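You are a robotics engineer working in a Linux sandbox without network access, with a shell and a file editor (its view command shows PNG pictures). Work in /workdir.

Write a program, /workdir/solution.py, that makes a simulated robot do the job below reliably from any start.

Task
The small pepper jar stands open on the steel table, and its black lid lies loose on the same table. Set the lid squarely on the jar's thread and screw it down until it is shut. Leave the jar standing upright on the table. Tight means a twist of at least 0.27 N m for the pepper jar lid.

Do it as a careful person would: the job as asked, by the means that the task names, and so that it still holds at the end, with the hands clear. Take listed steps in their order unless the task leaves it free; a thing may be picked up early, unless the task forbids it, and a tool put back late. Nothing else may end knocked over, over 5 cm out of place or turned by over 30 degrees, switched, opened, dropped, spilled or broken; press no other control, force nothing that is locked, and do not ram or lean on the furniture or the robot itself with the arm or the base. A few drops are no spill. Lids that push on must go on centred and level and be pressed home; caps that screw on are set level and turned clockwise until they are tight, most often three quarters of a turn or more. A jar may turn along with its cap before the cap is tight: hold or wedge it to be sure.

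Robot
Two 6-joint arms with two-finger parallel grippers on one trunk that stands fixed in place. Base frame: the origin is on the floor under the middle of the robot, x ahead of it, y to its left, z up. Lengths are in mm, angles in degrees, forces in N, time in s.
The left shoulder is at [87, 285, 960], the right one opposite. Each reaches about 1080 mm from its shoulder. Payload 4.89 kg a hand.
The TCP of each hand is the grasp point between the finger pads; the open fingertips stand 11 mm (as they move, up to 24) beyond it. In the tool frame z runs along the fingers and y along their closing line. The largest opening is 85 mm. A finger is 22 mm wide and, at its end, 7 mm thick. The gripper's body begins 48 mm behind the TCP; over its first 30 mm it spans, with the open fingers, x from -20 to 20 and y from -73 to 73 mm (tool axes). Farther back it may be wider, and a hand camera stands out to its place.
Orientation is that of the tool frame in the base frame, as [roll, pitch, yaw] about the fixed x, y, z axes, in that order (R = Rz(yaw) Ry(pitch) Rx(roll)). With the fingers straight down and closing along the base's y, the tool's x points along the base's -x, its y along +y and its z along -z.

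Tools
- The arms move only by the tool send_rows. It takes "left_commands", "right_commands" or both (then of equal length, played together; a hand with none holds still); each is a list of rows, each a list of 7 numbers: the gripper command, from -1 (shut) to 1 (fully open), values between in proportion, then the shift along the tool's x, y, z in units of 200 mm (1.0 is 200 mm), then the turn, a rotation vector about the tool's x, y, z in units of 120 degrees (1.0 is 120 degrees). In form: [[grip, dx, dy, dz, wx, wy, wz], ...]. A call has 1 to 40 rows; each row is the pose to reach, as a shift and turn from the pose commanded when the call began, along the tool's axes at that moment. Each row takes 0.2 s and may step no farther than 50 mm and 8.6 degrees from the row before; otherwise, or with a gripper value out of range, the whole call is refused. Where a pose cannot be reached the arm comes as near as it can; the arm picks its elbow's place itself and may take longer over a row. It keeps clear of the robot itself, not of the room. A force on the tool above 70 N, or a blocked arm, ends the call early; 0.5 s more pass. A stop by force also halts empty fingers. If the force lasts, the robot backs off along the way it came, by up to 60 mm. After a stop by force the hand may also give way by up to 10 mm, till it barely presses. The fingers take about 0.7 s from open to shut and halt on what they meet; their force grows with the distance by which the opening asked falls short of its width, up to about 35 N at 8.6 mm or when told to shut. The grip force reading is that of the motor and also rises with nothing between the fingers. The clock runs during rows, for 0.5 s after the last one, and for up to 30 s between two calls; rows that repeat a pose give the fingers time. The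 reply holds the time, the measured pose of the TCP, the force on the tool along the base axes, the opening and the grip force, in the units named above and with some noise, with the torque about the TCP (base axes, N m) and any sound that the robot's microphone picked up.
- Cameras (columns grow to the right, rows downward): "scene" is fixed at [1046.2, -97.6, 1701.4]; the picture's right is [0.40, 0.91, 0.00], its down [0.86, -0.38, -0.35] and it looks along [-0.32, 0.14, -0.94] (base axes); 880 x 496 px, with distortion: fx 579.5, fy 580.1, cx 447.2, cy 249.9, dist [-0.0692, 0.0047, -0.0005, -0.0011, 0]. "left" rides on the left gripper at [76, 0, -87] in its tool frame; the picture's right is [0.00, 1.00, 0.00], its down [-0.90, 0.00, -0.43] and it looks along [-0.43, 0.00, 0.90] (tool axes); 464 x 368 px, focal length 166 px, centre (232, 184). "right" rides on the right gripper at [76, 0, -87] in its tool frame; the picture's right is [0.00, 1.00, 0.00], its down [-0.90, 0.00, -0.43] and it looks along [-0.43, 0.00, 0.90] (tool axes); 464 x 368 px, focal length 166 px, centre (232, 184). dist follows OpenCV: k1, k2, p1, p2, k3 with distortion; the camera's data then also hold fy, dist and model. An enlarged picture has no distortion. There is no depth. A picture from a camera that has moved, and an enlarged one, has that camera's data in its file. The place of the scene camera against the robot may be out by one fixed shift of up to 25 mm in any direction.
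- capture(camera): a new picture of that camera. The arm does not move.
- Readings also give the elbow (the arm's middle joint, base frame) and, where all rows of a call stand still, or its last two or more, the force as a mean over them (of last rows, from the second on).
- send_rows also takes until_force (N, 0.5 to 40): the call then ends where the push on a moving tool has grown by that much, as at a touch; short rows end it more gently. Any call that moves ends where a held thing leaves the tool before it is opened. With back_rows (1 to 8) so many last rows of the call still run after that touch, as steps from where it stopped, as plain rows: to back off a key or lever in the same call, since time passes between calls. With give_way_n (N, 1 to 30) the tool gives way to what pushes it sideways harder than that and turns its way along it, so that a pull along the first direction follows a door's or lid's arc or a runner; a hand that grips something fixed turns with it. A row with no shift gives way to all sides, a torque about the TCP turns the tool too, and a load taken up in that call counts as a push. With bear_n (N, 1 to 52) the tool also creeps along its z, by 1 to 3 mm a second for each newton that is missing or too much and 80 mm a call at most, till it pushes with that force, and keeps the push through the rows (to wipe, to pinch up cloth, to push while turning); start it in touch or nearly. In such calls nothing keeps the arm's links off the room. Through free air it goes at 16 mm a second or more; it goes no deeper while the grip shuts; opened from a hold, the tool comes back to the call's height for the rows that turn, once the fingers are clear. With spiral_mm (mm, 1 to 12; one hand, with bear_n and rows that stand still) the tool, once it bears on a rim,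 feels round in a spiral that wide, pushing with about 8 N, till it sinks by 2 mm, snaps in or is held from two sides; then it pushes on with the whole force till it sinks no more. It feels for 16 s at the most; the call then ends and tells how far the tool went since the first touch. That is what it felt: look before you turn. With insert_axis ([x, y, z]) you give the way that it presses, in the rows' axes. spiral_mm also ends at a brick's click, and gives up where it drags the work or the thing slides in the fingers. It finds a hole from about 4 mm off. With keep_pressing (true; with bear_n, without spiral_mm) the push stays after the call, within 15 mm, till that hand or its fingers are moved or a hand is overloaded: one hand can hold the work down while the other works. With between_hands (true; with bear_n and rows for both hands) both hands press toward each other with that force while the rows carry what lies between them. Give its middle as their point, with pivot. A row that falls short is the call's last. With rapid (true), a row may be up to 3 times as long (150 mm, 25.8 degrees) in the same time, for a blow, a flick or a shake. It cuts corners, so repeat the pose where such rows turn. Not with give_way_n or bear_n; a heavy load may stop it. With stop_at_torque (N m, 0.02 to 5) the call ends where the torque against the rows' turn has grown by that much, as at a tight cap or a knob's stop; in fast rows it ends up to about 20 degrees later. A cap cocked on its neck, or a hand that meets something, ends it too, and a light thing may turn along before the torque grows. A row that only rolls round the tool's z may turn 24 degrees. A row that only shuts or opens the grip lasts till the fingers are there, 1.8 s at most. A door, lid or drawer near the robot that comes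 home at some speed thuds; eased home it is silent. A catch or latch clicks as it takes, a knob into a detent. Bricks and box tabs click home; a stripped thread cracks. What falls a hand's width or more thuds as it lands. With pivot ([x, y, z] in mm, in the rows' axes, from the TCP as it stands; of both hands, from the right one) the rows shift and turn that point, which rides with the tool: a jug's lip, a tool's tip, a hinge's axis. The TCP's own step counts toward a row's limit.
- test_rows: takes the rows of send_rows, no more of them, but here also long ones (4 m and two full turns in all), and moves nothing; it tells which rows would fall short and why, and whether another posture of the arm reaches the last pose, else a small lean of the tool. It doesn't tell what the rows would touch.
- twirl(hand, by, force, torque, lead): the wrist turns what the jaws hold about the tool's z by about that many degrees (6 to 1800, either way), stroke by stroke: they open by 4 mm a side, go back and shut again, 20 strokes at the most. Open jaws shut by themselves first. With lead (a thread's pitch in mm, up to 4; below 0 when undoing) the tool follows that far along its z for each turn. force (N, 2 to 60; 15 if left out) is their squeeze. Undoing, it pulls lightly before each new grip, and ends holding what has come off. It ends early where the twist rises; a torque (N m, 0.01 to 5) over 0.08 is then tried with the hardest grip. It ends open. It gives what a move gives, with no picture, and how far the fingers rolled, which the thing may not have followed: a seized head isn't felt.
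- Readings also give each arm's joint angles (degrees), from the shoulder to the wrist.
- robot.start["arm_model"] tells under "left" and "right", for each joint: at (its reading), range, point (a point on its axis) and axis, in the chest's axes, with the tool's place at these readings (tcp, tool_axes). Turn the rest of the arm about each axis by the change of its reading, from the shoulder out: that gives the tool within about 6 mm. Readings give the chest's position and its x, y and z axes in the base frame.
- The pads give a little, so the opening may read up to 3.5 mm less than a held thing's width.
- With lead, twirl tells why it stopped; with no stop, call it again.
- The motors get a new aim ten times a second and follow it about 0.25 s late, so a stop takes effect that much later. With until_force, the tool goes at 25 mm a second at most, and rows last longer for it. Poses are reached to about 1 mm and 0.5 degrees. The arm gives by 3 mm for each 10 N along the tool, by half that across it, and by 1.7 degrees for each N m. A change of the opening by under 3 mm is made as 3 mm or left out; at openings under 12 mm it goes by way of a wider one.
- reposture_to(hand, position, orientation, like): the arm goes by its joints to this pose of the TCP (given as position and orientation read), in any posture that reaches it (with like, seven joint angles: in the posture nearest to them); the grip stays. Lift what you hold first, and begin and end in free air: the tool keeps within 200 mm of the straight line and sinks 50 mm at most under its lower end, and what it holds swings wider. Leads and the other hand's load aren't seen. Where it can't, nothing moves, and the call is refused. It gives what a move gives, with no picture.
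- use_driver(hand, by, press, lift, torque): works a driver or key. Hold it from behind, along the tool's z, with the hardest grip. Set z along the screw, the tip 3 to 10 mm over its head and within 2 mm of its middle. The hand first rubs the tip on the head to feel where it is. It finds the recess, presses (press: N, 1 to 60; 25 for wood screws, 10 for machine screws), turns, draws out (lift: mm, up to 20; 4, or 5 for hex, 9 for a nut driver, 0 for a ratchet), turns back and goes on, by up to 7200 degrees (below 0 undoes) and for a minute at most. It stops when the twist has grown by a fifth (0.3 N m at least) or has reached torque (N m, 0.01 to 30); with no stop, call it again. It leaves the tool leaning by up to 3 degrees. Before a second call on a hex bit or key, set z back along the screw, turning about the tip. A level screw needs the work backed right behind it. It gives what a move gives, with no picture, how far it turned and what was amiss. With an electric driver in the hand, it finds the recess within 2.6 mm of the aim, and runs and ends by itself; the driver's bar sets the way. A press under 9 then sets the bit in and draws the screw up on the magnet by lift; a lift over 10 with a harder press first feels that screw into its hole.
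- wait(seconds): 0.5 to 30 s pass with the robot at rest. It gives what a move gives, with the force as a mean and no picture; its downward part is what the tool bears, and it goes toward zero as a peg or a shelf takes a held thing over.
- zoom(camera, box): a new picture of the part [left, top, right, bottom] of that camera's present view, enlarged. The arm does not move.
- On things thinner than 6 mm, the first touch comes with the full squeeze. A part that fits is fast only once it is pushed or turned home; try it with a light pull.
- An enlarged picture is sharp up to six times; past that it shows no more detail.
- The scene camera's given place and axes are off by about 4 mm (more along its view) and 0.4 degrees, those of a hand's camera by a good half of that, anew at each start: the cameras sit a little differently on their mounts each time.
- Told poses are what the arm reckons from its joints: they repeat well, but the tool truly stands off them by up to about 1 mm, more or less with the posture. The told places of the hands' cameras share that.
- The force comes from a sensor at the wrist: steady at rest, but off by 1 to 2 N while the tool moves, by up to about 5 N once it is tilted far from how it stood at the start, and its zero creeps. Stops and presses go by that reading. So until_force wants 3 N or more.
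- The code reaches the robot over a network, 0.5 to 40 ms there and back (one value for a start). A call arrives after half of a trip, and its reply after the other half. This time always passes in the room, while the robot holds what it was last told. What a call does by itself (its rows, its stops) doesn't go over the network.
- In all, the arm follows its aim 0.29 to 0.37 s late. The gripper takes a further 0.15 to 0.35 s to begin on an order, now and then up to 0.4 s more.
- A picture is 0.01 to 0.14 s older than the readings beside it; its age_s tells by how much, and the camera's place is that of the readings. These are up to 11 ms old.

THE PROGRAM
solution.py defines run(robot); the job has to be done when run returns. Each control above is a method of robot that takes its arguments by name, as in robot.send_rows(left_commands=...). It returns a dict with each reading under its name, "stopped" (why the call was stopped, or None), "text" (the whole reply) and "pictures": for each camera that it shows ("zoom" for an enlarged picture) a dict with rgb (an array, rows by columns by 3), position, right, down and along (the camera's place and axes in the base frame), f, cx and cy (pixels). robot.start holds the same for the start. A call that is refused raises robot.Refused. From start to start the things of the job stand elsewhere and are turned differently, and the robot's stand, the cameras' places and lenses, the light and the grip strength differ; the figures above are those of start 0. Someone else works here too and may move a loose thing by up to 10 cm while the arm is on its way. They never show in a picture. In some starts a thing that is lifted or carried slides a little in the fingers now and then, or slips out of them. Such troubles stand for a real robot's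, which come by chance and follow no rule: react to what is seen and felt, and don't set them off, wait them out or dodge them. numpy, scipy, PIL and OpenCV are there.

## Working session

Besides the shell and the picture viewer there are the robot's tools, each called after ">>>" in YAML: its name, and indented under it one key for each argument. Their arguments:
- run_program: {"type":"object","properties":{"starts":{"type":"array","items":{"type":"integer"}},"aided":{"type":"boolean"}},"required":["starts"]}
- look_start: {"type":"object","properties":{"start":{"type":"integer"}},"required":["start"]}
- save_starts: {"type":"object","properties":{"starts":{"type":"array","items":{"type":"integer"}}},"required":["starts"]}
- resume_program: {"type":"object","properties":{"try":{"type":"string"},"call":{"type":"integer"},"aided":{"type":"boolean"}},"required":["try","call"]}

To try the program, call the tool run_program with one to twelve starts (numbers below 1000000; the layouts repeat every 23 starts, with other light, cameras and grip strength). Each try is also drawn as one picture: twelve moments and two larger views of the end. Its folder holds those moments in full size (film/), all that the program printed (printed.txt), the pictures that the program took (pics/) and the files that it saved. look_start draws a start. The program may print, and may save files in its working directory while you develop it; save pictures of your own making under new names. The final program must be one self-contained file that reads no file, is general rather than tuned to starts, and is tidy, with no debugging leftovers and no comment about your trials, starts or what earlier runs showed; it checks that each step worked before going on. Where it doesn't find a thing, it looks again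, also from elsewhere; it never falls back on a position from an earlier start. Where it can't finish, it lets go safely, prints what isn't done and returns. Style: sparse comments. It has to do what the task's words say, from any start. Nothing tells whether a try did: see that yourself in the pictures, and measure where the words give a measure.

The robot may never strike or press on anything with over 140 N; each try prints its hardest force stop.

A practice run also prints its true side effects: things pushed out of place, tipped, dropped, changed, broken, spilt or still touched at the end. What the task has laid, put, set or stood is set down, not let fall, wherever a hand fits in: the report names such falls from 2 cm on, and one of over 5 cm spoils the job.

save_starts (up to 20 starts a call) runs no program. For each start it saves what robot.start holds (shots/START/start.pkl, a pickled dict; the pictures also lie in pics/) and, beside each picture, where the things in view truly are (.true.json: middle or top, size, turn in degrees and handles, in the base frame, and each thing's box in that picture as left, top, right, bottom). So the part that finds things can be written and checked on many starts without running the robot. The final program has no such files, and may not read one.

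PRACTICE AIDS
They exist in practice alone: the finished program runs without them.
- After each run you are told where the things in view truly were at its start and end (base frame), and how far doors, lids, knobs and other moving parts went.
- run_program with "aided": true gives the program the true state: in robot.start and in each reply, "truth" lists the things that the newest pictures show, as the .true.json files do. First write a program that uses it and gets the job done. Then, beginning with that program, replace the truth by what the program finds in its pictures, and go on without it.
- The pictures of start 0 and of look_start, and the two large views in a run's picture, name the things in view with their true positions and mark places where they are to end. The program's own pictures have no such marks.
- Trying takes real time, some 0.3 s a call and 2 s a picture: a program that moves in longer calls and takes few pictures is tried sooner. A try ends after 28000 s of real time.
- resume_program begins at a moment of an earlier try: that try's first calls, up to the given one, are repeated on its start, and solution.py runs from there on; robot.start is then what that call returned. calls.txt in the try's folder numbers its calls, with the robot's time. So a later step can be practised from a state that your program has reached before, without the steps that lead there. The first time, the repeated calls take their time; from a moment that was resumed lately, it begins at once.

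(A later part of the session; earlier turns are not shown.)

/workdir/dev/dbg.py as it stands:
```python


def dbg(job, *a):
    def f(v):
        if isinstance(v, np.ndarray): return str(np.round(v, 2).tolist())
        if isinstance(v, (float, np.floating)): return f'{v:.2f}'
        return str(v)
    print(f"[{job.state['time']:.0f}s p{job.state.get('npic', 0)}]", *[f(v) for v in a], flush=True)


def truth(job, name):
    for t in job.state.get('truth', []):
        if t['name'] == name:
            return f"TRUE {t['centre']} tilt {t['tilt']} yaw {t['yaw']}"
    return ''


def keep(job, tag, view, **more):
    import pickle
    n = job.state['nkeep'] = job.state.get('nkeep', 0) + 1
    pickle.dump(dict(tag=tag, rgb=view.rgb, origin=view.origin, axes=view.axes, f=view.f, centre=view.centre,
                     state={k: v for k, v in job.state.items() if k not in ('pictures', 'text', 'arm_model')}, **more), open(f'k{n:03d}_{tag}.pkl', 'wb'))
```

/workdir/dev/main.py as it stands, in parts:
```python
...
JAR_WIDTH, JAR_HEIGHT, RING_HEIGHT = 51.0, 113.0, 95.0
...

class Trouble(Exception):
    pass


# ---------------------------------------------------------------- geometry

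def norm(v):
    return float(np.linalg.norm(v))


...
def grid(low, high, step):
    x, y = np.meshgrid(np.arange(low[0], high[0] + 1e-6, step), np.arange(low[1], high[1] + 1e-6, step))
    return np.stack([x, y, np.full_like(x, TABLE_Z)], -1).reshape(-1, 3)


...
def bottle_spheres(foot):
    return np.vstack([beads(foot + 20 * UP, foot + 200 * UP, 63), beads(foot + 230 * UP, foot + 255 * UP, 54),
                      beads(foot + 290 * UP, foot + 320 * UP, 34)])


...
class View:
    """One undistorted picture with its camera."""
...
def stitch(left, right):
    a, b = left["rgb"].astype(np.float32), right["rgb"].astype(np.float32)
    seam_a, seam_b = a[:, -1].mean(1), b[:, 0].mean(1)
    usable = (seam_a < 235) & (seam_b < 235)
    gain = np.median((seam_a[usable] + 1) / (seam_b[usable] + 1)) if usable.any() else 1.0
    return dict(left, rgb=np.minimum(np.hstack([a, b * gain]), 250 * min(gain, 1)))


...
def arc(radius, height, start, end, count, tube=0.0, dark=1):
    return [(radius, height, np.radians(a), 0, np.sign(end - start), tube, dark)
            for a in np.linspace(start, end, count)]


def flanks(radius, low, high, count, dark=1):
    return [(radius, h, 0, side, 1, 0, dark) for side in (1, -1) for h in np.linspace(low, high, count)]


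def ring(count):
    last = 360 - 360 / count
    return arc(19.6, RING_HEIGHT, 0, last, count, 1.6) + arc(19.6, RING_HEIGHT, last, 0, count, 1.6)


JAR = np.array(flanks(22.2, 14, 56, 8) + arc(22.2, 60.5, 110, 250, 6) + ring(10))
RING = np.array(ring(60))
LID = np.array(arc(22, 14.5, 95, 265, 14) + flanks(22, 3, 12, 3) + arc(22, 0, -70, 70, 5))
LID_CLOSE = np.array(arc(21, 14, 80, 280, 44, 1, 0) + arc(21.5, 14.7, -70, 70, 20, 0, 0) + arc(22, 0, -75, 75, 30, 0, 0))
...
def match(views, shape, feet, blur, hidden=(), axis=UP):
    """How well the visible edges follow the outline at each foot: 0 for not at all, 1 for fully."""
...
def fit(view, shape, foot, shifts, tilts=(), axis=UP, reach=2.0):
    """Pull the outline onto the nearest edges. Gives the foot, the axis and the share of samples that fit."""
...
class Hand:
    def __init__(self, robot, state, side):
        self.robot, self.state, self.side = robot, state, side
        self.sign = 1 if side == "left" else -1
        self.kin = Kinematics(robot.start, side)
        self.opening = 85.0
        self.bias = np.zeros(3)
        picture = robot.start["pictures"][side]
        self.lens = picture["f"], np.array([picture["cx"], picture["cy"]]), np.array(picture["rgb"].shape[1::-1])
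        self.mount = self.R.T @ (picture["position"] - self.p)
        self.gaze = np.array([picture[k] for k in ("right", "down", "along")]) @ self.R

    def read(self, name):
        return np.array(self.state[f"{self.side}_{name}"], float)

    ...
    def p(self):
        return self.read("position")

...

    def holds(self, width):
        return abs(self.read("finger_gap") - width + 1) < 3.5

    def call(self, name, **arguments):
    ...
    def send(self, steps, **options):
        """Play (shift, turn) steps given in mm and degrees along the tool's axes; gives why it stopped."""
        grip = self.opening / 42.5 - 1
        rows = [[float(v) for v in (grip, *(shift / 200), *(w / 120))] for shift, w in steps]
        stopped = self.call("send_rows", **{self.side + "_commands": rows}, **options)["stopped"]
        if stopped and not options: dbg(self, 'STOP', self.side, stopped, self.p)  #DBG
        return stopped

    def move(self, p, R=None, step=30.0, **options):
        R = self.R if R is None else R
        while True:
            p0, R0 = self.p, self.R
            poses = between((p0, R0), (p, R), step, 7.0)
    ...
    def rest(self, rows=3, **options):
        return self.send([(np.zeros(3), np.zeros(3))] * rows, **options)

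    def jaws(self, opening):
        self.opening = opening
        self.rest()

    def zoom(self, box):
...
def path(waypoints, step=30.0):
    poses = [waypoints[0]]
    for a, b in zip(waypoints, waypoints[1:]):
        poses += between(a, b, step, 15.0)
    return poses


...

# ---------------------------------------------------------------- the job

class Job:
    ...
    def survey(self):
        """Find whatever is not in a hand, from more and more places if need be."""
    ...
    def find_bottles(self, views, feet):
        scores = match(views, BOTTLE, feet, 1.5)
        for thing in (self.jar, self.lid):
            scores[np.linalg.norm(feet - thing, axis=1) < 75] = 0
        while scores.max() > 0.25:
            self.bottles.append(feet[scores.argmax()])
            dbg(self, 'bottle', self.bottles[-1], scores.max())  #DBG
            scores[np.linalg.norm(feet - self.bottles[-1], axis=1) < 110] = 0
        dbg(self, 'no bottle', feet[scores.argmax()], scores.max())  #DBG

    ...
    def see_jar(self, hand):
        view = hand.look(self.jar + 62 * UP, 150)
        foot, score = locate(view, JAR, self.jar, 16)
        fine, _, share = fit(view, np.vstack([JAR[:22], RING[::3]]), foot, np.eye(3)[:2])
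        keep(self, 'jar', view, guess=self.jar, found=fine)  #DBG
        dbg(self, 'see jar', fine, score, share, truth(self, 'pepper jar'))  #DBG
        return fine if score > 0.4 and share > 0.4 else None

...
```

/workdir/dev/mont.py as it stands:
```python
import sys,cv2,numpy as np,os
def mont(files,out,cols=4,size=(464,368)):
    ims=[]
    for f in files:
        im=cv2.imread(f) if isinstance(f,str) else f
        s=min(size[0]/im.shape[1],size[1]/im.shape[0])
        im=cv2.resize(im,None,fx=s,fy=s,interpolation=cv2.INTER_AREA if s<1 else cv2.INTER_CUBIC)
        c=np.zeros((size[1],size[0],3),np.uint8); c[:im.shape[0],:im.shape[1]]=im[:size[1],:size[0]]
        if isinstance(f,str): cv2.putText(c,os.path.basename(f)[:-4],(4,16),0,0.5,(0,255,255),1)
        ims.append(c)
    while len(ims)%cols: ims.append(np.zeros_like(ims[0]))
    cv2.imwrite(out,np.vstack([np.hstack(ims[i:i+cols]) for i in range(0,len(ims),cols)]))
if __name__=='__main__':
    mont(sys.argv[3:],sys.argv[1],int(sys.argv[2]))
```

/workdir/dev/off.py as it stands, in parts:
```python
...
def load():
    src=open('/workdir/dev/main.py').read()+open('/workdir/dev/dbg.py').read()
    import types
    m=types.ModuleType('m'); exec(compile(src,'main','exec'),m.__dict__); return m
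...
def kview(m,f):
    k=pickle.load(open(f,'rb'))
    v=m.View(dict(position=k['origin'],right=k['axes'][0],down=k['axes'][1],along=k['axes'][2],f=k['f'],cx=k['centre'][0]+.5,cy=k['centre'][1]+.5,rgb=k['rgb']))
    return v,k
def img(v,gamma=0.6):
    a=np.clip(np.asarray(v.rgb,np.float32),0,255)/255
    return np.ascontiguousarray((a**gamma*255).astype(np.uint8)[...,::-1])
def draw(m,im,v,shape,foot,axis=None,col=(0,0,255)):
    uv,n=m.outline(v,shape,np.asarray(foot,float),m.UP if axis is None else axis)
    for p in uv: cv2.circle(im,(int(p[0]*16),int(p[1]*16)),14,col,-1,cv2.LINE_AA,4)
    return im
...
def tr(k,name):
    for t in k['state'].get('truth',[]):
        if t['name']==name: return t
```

View /workdir/dev/a.png

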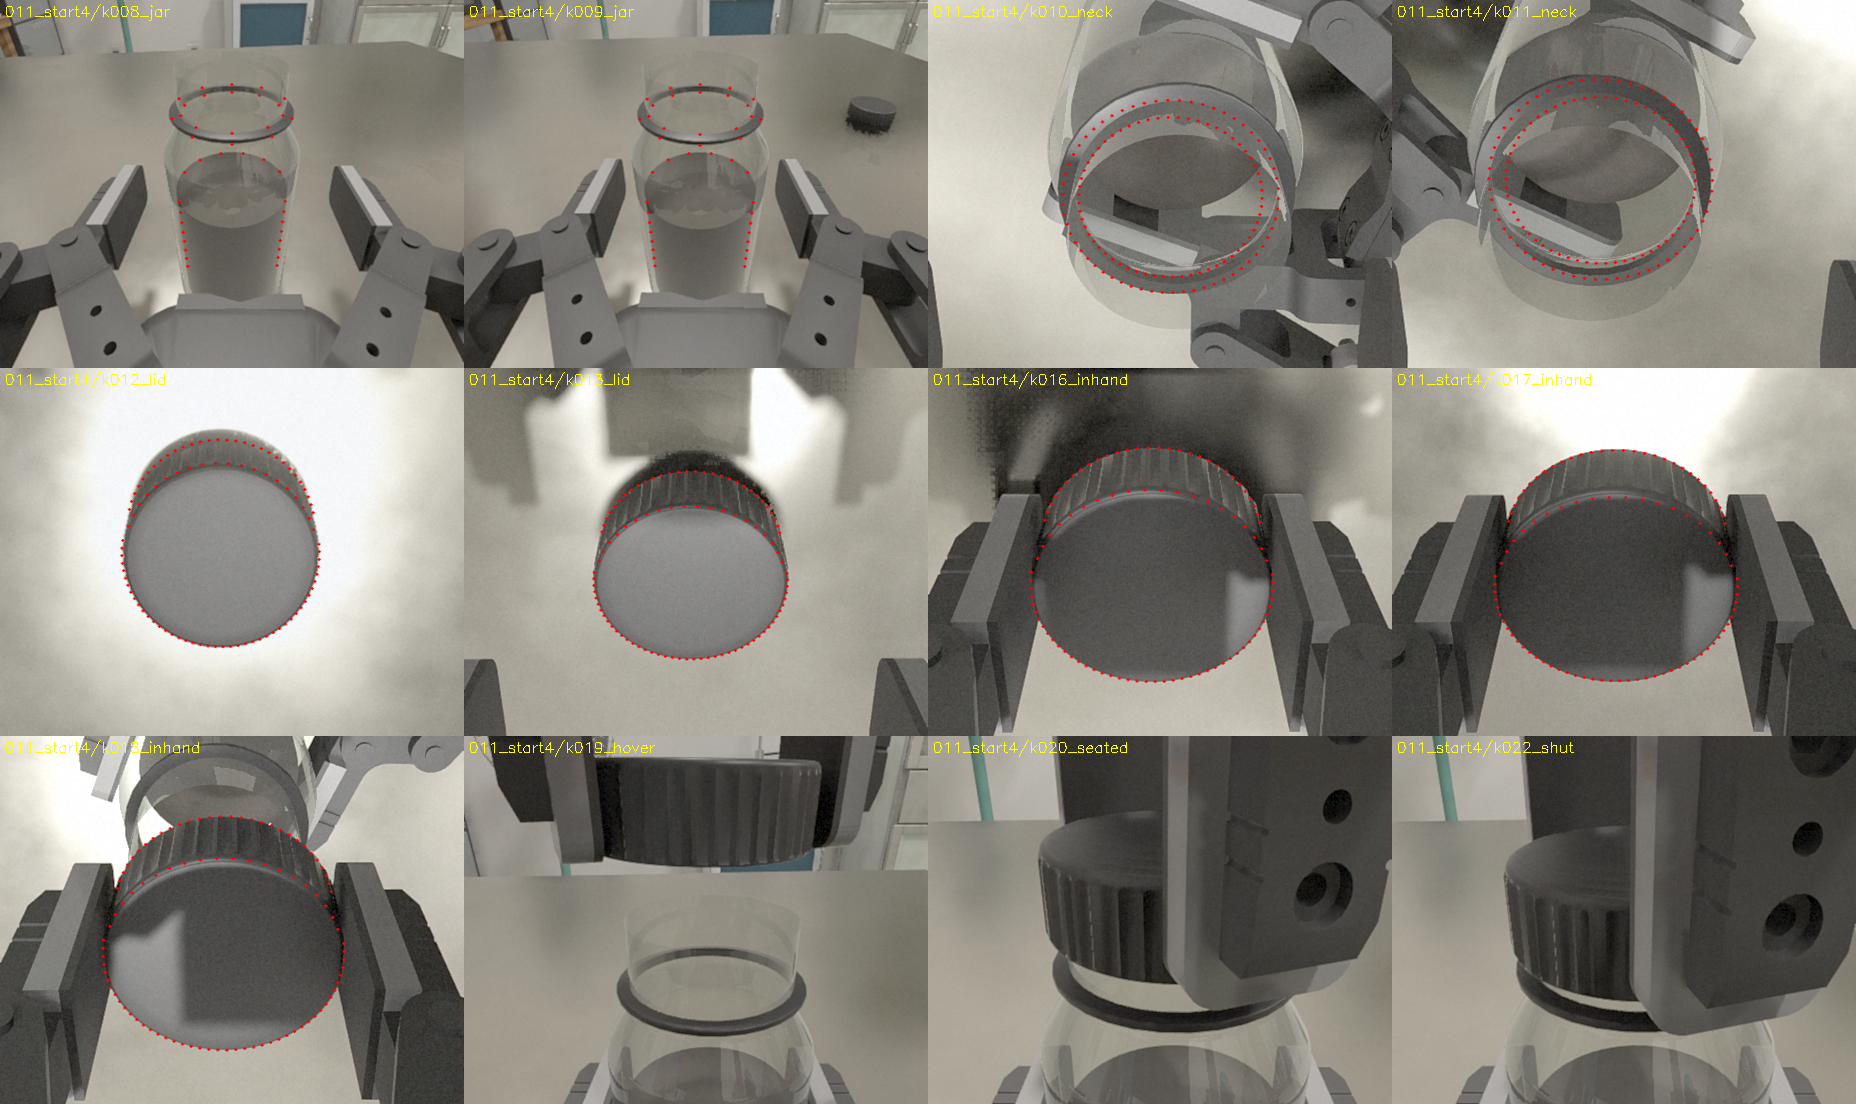

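```bash
cd /workdir && cat > /tmp/b.py <<'E'
import sys; sys.path.insert(0,'/workdir/dev')
from off import *
m=load(); ims=[]
for n in ['k010_neck','k011_neck','k019_hover','k020_seated']:
    v,k=kview(m,f'runs/011_start4/{n}.pkl')
    im=cv2.resize(img(v,0.6),None,fx=2,fy=2,interpolation=cv2.INTER_CUBIC)
    ims.append(im); print(n,v.origin,v.f,tr(k,'pepper jar'))
mont(ims,'dev/a.png',2,(928,736))
E
python3 /tmp/b.py
```

```text
k010_neck [811.31210379   4.29321662 961.93289958] 866.4 {'name': 'pepper jar', 'centre': [787.0, 77.0, 777.0], 'size': [52.0, 52.0, 113.0], 'yaw': -123.0, 'tilt': 0, 'foot_top_z': [720.0, 833.0]}
k011_neck [757.81655775 146.79222735 961.60049293] 861.3 {'name': 'pepper jar', 'centre': [787.0, 77.0, 777.0], 'size': [52.0, 52.0, 113.0], 'yaw': -123.0, 'tilt': 0, 'foot_top_z': [720.0, 833.0]}
k019_hover [705.1438293   84.05979058 858.65075281] 412.3 {'name': 'pepper jar', 'centre': [786.0, 77.0, 777.0], 'size': [52.0, 52.0, 113.0], 'yaw': -123.0, 'tilt': 0, 'foot_top_z': [720.0, 833.0]}
k020_seated [704.6438293   84.35979058 858.45075281] 539.2 {'name': 'pepper jar', 'centre': [786.0, 77.0, 777.0], 'size': [52.0, 52.0, 113.0], 'yaw': -123.0, 'tilt': 0, 'foot_top_z': [720.0, 833.0]}
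```

View /workdir/dev/a.png

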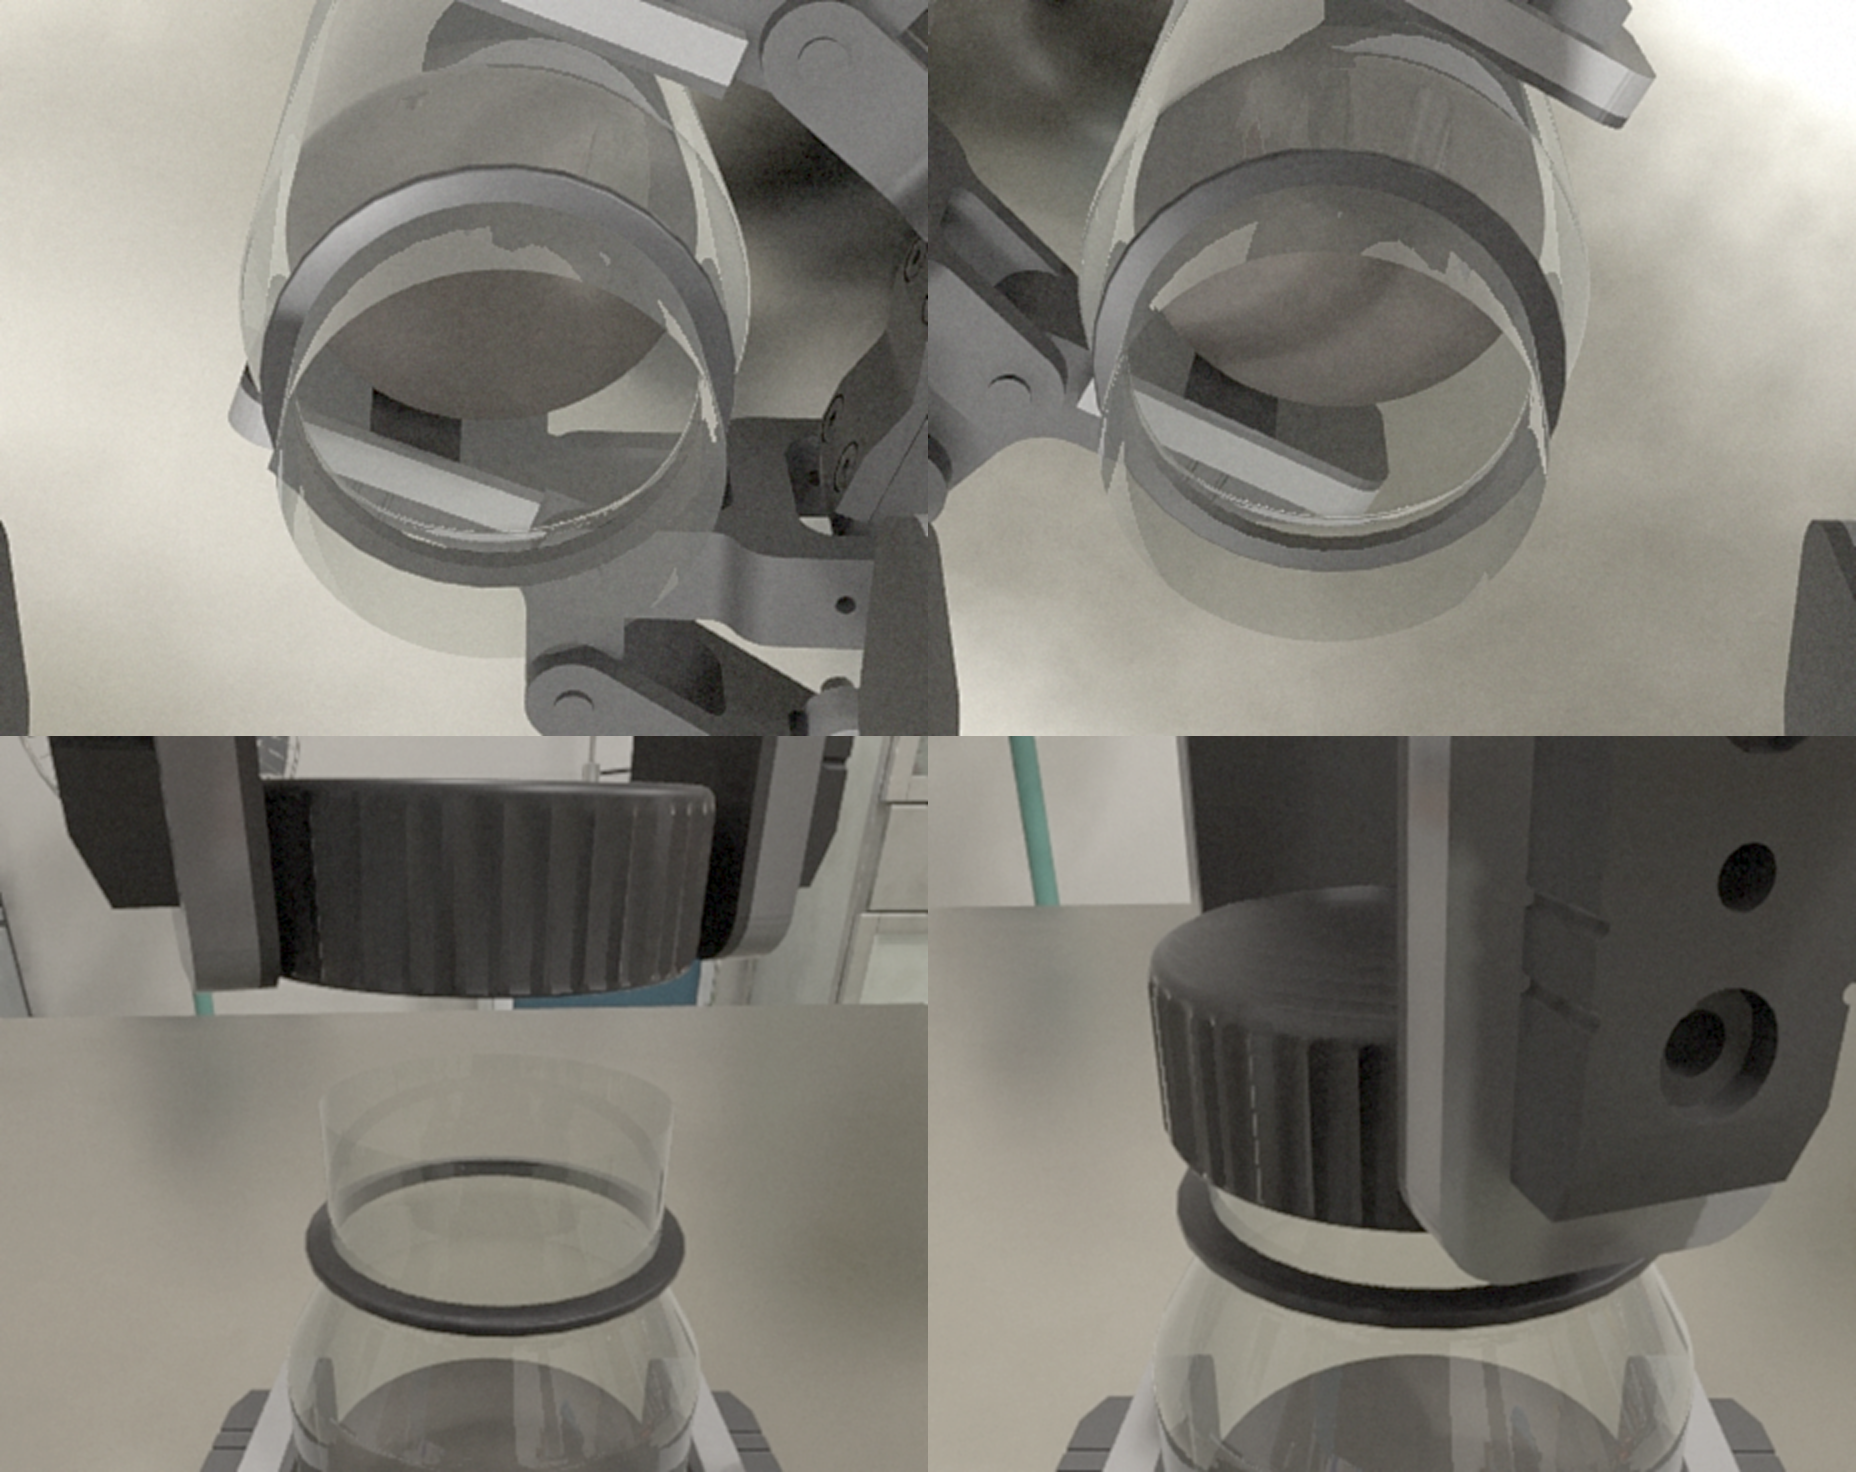

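```bash
cd /workdir && cat > /tmp/b.py <<'E'
import sys; sys.path.insert(0,'/workdir/dev')
from off import *
m=load(); ims=[]
np.set_printoptions(precision=2,suppress=True)
for r in (21.2,21.6,22,22.4):
  sh=np.array(m.arc(r-0.6,95,0,354,60,0.6,0))
  for n in ['k010_neck','k011_neck','k019_hover','k008_jar','k009_jar']:
    v,k=kview(m,f'runs/011_start4/{n}.pkl')
    t=np.array(tr(k,'pepper jar')['centre']); t[2]=720
    best=None
    steps=np.arange(-6,6.1,0.7)
    feet=np.array([t+[x,y,z] for x in steps for y in steps for z in np.arange(-4,4.1,1)])
    sc=m.match([v],sh,feet,2.5)
    foot,_,share=m.fit(v,sh,feet[sc.argmax()],np.eye(3),reach=1.0)
    print(r,n,foot-t,round(sc.max(),2),round(share,2), 'dist',np.linalg.norm(v.origin-foot-95*m.UP).round(1))
    if r==21.6:
        im=draw(m,img(v),v,sh,foot); ims.append(im)
mont(ims,'dev/a.png',3)
E
python3 /tmp/b.py
```

```text
21.2 k010_neck [-0.6   4.74 -1.62] 0.67 0.65 dist 169.4
21.2 k011_neck [-1.6  -2.02 -3.19] 0.72 0.57 dist 168.4
21.2 k019_hover [ 2.97 -1.42  1.13] 0.91 0.98 dist 94.4
21.2 k008_jar [ 2.32 -2.27  0.69] 0.9 0.97 dist 96.4
21.2 k009_jar [ 3.15 -1.18  0.78] 0.91 0.93 dist 95.1
21.6 k010_neck [-1.03  6.19 -4.41] 0.68 0.6 dist 172.5
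21.6 k011_neck [-1.84 -1.31 -0.04] 0.71 0.65 dist 165.3
21.6 k019_hover [ 4.81 -1.59  0.1 ] 0.91 0.97 dist 96.5
21.6 k008_jar [ 3.81 -2.45 -0.03] 0.9 0.98 dist 98.0
21.6 k009_jar [ 4.85 -1.34 -0.15] 0.9 0.9 dist 97.0
22 k010_neck [0.69 0.19 3.95] 0.79 0.92 dist 162.2
22 k011_neck [-2.57 -0.    5.57] 0.8 0.87 dist 159.6
22 k019_hover [ 6.32 -1.76 -0.63] 0.92 0.97 dist 98.2
22 k008_jar [ 5.41 -2.69 -0.83] 0.9 1.0 dist 99.8
22 k009_jar [ 6.43 -1.51 -0.96] 0.89 0.93 dist 98.8
22.4 k010_neck [0.24 1.51 1.34] 0.8 0.9 dist 165.2
22.4 k011_neck [-2.09 -1.29  2.96] 0.79 0.87 dist 162.5
22.4 k019_hover [ 7.75 -1.88 -1.31] 0.9 0.97 dist 99.8
22.4 k008_jar [ 7.   -2.87 -1.63] 0.89 0.98 dist 101.6
22.4 k009_jar [ 8.03 -1.61 -1.74] 0.87 0.9 dist 100.6
```

View /workdir/dev/a.png

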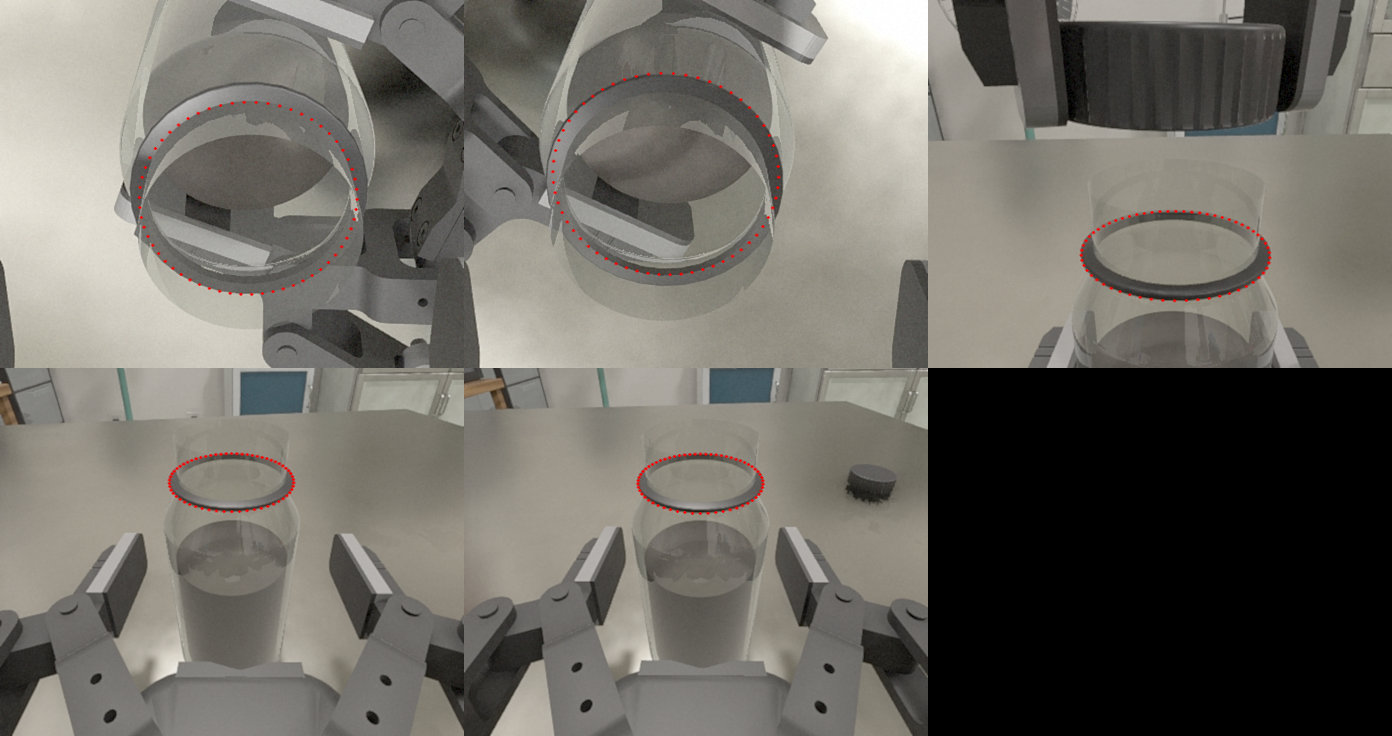

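```bash
cd /workdir && sed -n 1,40p dev/t2.py
```

```text
import pickle,sys,glob,json,time
exec(open('dev/kin.py').read()); exec(open('dev/vis.py').read())
def layout(i):
    lay={}
    for k in range(i%23,40,23):
        for c in ['scene','left','right']:
            for th in json.load(open(f'shots/{k}/pics/000_{c}.true.json'))['things']: lay[(th['name'],th['size'][2])]=np.array(th['centre'][:2])
    return lay
def views(i):
    out,_=pickle.load(open(glob.glob(f'runs/00[78]_start{i}/survey.pkl')[0],'rb'))
    return [View(stitch(*p)) for s,p in out]
def peaks(feet,s,n,r):
    s=s.copy(); out=[]
    for k in range(n):
        j=s.argmax(); out.append((feet[j,:2].astype(int).tolist(),round(float(s[j]),2),j)); s[np.linalg.norm(feet-feet[j],axis=1)<r]=-9
    return out
if __name__=='__main__':
  for i in range(23):
    V=views(i); lay=layout(i); t=time.time()
    feet=grid((560,-450),(1300,800),5)
    line=f'{i} '
    for name,shape in [('pepper jar',JAR),('pepper jar lid',LID)]:
        S=np.array([match(v,shape,feet,1.3) for v in V])
        pk=peaks(feet,S.mean(0),2,60); tr=[v for k,v in lay.items() if k[0]==name]
        line+=f"| {pk[0][0]} {(np.array(pk[0][0])-tr[0]).astype(int).tolist() if tr else '?'} {pk[0][1]} {S[:,pk[0][2]].round(1).tolist()} 2nd {pk[1][1]} "
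    feet=grid((560,-450),(1300,800),6)
    S=np.array([match(v,BOTTLE,feet,1.5,0.08,False) for v in V]); pk=peaks(feet,S.mean(0),3,100)
    print(line,'|',[p[:2] for p in pk],[v.tolist() for k,v in lay.items() if k[0][0]=='r'][:1],round(time.time()-t))
```

```bash
cd /workdir && cat >> dev/off.py <<'E'
import json
def layout(i):
    lay={}
    for k in range(i%23,40,23):
        for c in ['scene','left','right']:
            for th in json.load(open(f'/workdir/shots/{k}/pics/000_{c}.true.json'))['things']: lay[(th['name'],th['size'][2])]=np.array(th['centre'][:2])
    return lay
def sviews(m,i):
    out,_=pickle.load(open(glob.glob(f'/workdir/runs/00[78]_start{i}/survey.pkl')[0],'rb'))
    return [m.View(m.stitch(*p)) for s,p in out]
E
cat > /tmp/c.py <<'E'
import sys; sys.path.insert(0,'/workdir/dev')
from off import *
from multiprocessing import Pool
m=load()
def one(i):
    V=sviews(m,i); lay=layout(i)
    feet=m.grid((620,-350),(1350,850),5.0)
    out=[];hid=np.zeros((0,4)); dead=np.zeros(len(feet),bool)
    for t in [v for k,v in lay.items() if k[0][0]=='p']: dead|=np.linalg.norm(feet[:,:2]-t,axis=1)<75
    for n in range(3):
        s=m.match(V,m.BOTTLE,feet,1.5,hid); s[dead]=0
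        b=feet[s.argmax()]; out.append((b[:2].astype(int).tolist(),round(float(s.max()),2)))
        hid=np.vstack([hid,m.bottle_spheres(b)+[0,0,0,5]]); dead|=np.linalg.norm(feet-b,axis=1)<110
    return f"{i} {out} TRUE {[(k[0][:6],k[1],v.tolist()) for k,v in lay.items() if k[0][0]!='p']}"
cv2.setNumThreads(1)
with Pool(4) as p:
    for r in p.imap(one,range(23)): print(r)
E
nproc; time python3 /tmp/c.py
```

```text
2
0 [([1005, 340], 0.61), ([1020, 510], 0.59), ([840, 815], 0.45)] TRUE [('rice w', 300.0, [1020.0, 346.0]), ('rice w', 340.0, [1034.0, 518.0])]
1 [([830, 510], 0.56), ([845, 690], 0.65), ([1195, -345], 0.41)] TRUE [('rice w', 300.0, [832.0, 514.0]), ('rice w', 340.0, [846.0, 686.0])]
2 [([825, 510], 0.63), ([840, 680], 0.55), ([1230, -285], 0.29)] TRUE [('rice w', 300.0, [832.0, 520.0]), ('rice w', 340.0, [846.0, 692.0])]
3 [([845, 395], 0.49), ([850, 570], 0.55), ([1225, -350], 0.37)] TRUE [('rice w', 300.0, [847.0, 396.0]), ('rice w', 340.0, [861.0, 568.0])]
4 [([830, 415], 0.58), ([840, 585], 0.59), ([805, 830], 0.45)] TRUE [('rice w', 300.0, [832.0, 417.0]), ('rice w', 340.0, [846.0, 589.0])]
5 [([880, 395], 0.55), ([890, 570], 0.56), ([1160, -340], 0.36)] TRUE [('rice w', 300.0, [875.0, 396.0])]
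6 [([815, 390], 0.52), ([830, 565], 0.6), ([1175, -345], 0.35)] TRUE [('rice w', 300.0, [820.0, 396.0]), ('rice w', 340.0, [834.0, 568.0])]
7 [([820, 555], 0.55), ([840, 740], 0.63), ([1195, -340], 0.34)] TRUE [('rice w', 300.0, [832.0, 562.0]), ('rice w', 340.0, [846.0, 735.0])]
8 [([830, 460], 0.52), ([845, 640], 0.54), ([1190, -345], 0.37)] TRUE [('rice w', 300.0, [832.0, 461.0]), ('rice w', 340.0, [846.0, 634.0])]
9 [([665, 400], 0.54), ([1180, -345], 0.37), ([675, 570], 0.37)] TRUE [('rice w', 300.0, [664.0, 396.0]), ('rice w', 340.0, [678.0, 568.0])]
10 [([920, 340], 0.61), ([930, 510], 0.62), ([775, 840], 0.43)] TRUE [('rice w', 300.0, [930.0, 346.0])]
11 [([785, 600], 0.54), ([1200, -350], 0.44), ([790, 760], 0.37)] TRUE [('rice w', 300.0, [782.0, 592.0])]
12 [([905, 445], 0.59), ([920, 620], 0.58), ([1200, -345], 0.43)] TRUE [('rice w', 300.0, [911.0, 446.0]), ('rice w', 340.0, [925.0, 618.0])]
13 [([830, 530], 0.5), ([845, 705], 0.67), ([1200, -350], 0.38)] TRUE [('rice w', 300.0, [832.0, 533.0]), ('rice w', 340.0, [846.0, 706.0])]
14 [([880, 445], 0.56), ([890, 615], 0.61), ([1220, -345], 0.42)] TRUE [('rice w', 300.0, [880.0, 446.0]), ('rice w', 340.0, [894.0, 618.0])]
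15 [([825, 375], 0.61), ([840, 545], 0.63), ([1220, -345], 0.46)] TRUE [('rice w', 300.0, [832.0, 377.0]), ('rice w', 340.0, [846.0, 549.0])]
16 [([780, 485], 0.6), ([795, 660], 0.6), ([1350, -200], 0.36)] TRUE [('rice w', 300.0, [782.0, 485.0]), ('rice w', 340.0, [796.0, 657.0])]
17 [([785, 640], 0.52), ([1200, -345], 0.45), ([1345, -170], 0.37)] TRUE [('rice w', 300.0, [782.0, 631.0])]
18 [([775, 445], 0.56), ([795, 625], 0.59), ([1350, -235], 0.33)] TRUE [('rice w', 300.0, [782.0, 452.0]), ('rice w', 340.0, [796.0, 624.0])]
19 [([780, 340], 0.5), ([795, 515], 0.53), ([855, 840], 0.33)] TRUE [('rice w', 300.0, [785.0, 346.0]), ('rice w', 340.0, [799.0, 518.0])]
20 [([790, 390], 0.52), ([810, 575], 0.59), ([1185, -345], 0.37)] TRUE [('rice w', 300.0, [795.0, 396.0]), ('rice w', 340.0, [809.0, 568.0])]
21 [([950, 445], 0.52), ([970, 630], 0.53), ([1220, -350], 0.41)] TRUE [('rice w', 300.0, [946.0, 446.0])]
22 [([985, 340], 0.54), ([865, 840], 0.47), ([985, 510], 0.46)] TRUE []
real	0m49.475s
user	1m35.861s
sys	0m0.950s
```

```bash
cd /workdir && cp dev/main.py dev/main_v1.py && python3 - <<'E'
s=open('dev/main.py').read()
def rep(a,b,n=1):
    global s
    assert s.count(a)==n,(a,s.count(a))
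    s=s.replace(a,b)
rep('''class Trouble(Exception):
    pass
''','''class Trouble(Exception):
    """The job cannot go on."""


class Slipped(Exception):
    """A held thing has left the fingers."""
''')
rep('''def ring(count):
    last = 360 - 360 / count
    return arc(19.6, RING_HEIGHT, 0, last, count, 1.6) + arc(19.6, RING_HEIGHT, last, 0, count, 1.6)


JAR = np.array(flanks(22.2, 14, 56, 8) + arc(22.2, 60.5, 110, 250, 6) + ring(10))
RING = np.array(ring(60))
''','''PEPPER = flanks(22.2, 14, 56, 8) + arc(22.2, 60.5, 110, 250, 6)
JAR = np.array(PEPPER + arc(20, RING_HEIGHT, 0, 324, 10, 1.6) + arc(20, RING_HEIGHT, 324, 0, 10, 1.6))
RING = np.array(arc(21.7, RING_HEIGHT, 0, 355, 72, 0.6, 0))
RING_FRONT = np.array(arc(21.7, RING_HEIGHT, -85, 85, 50, 0.6))
''')
rep("np.vstack([JAR[:22], RING[::3]])","np.vstack([PEPPER, RING[::3]])")
rep("while scores.max() > 0.25:","while scores.max() > 0.35:")
rep('''        self.opening = 85.0
''','''        self.opening, self.load = 85.0, None
''')
rep('''    def holds(self, width):
        return abs(self.read("finger_gap") - width + 1) < 3.5
''','''    def spans(self, width):
        return abs(self.read("finger_gap") - width + 1) < 3.5
''')
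rep('''        if stopped and not options: dbg(self, 'STOP', self.side, stopped, self.p)  #DBG
        return stopped
''','''        if stopped and not options: dbg(self, 'STOP', self.side, stopped, self.p)  #DBG
        if self.load and not self.spans(self.load):
            dbg(self, 'SLIPPED', self.side, stopped, self.p, self.read('finger_gap'), truth(self, 'pepper jar lid'), truth(self, 'pepper jar'))  #DBG
            self.load = None
            raise Slipped()
        return stopped
''')
rep('''        self.opening = opening
        self.rest()
''','''        self.opening, self.load = opening, None
        self.rest()

    def grip(self, width):
        self.jaws(0)
        self.load = width if self.spans(width) else None
        return self.load is not None
''')
i=s.index('# ---------------------------------------------------------------- the job')
open('dev/head.txt','w').write(s[:i])
open('dev/main.py','w').write(s)
E
grep -n "jar_held\|lid_held\|holds(" dev/main.py
```

```text
516:        self.jar_held = self.lid_held = self.tight = False
527:        if lid and self.lid is not None and not self.lid_held:
602:        if not self.jar_held:
724:        self.jar_held = hand.holds(JAR_WIDTH)
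726:        if not self.jar_held:
728:        return self.jar_held
732:        self.jar_held = False
739:            if hand.move(*hold_pose(foot, heading, up=6), step=12) or not hand.holds(JAR_WIDTH):
744:        if hand.holds(JAR_WIDTH):
748:        self.jar_held = False
838:            self.lid_held = hand.holds(LID_WIDTH)
840:        if not self.lid_held:
842:        return self.lid_held
846:        self.lid_held = False
853:        if hand.holds(LID_WIDTH):
887:        if not hand.holds(LID_WIDTH):
921:        self.lid_held = False
```

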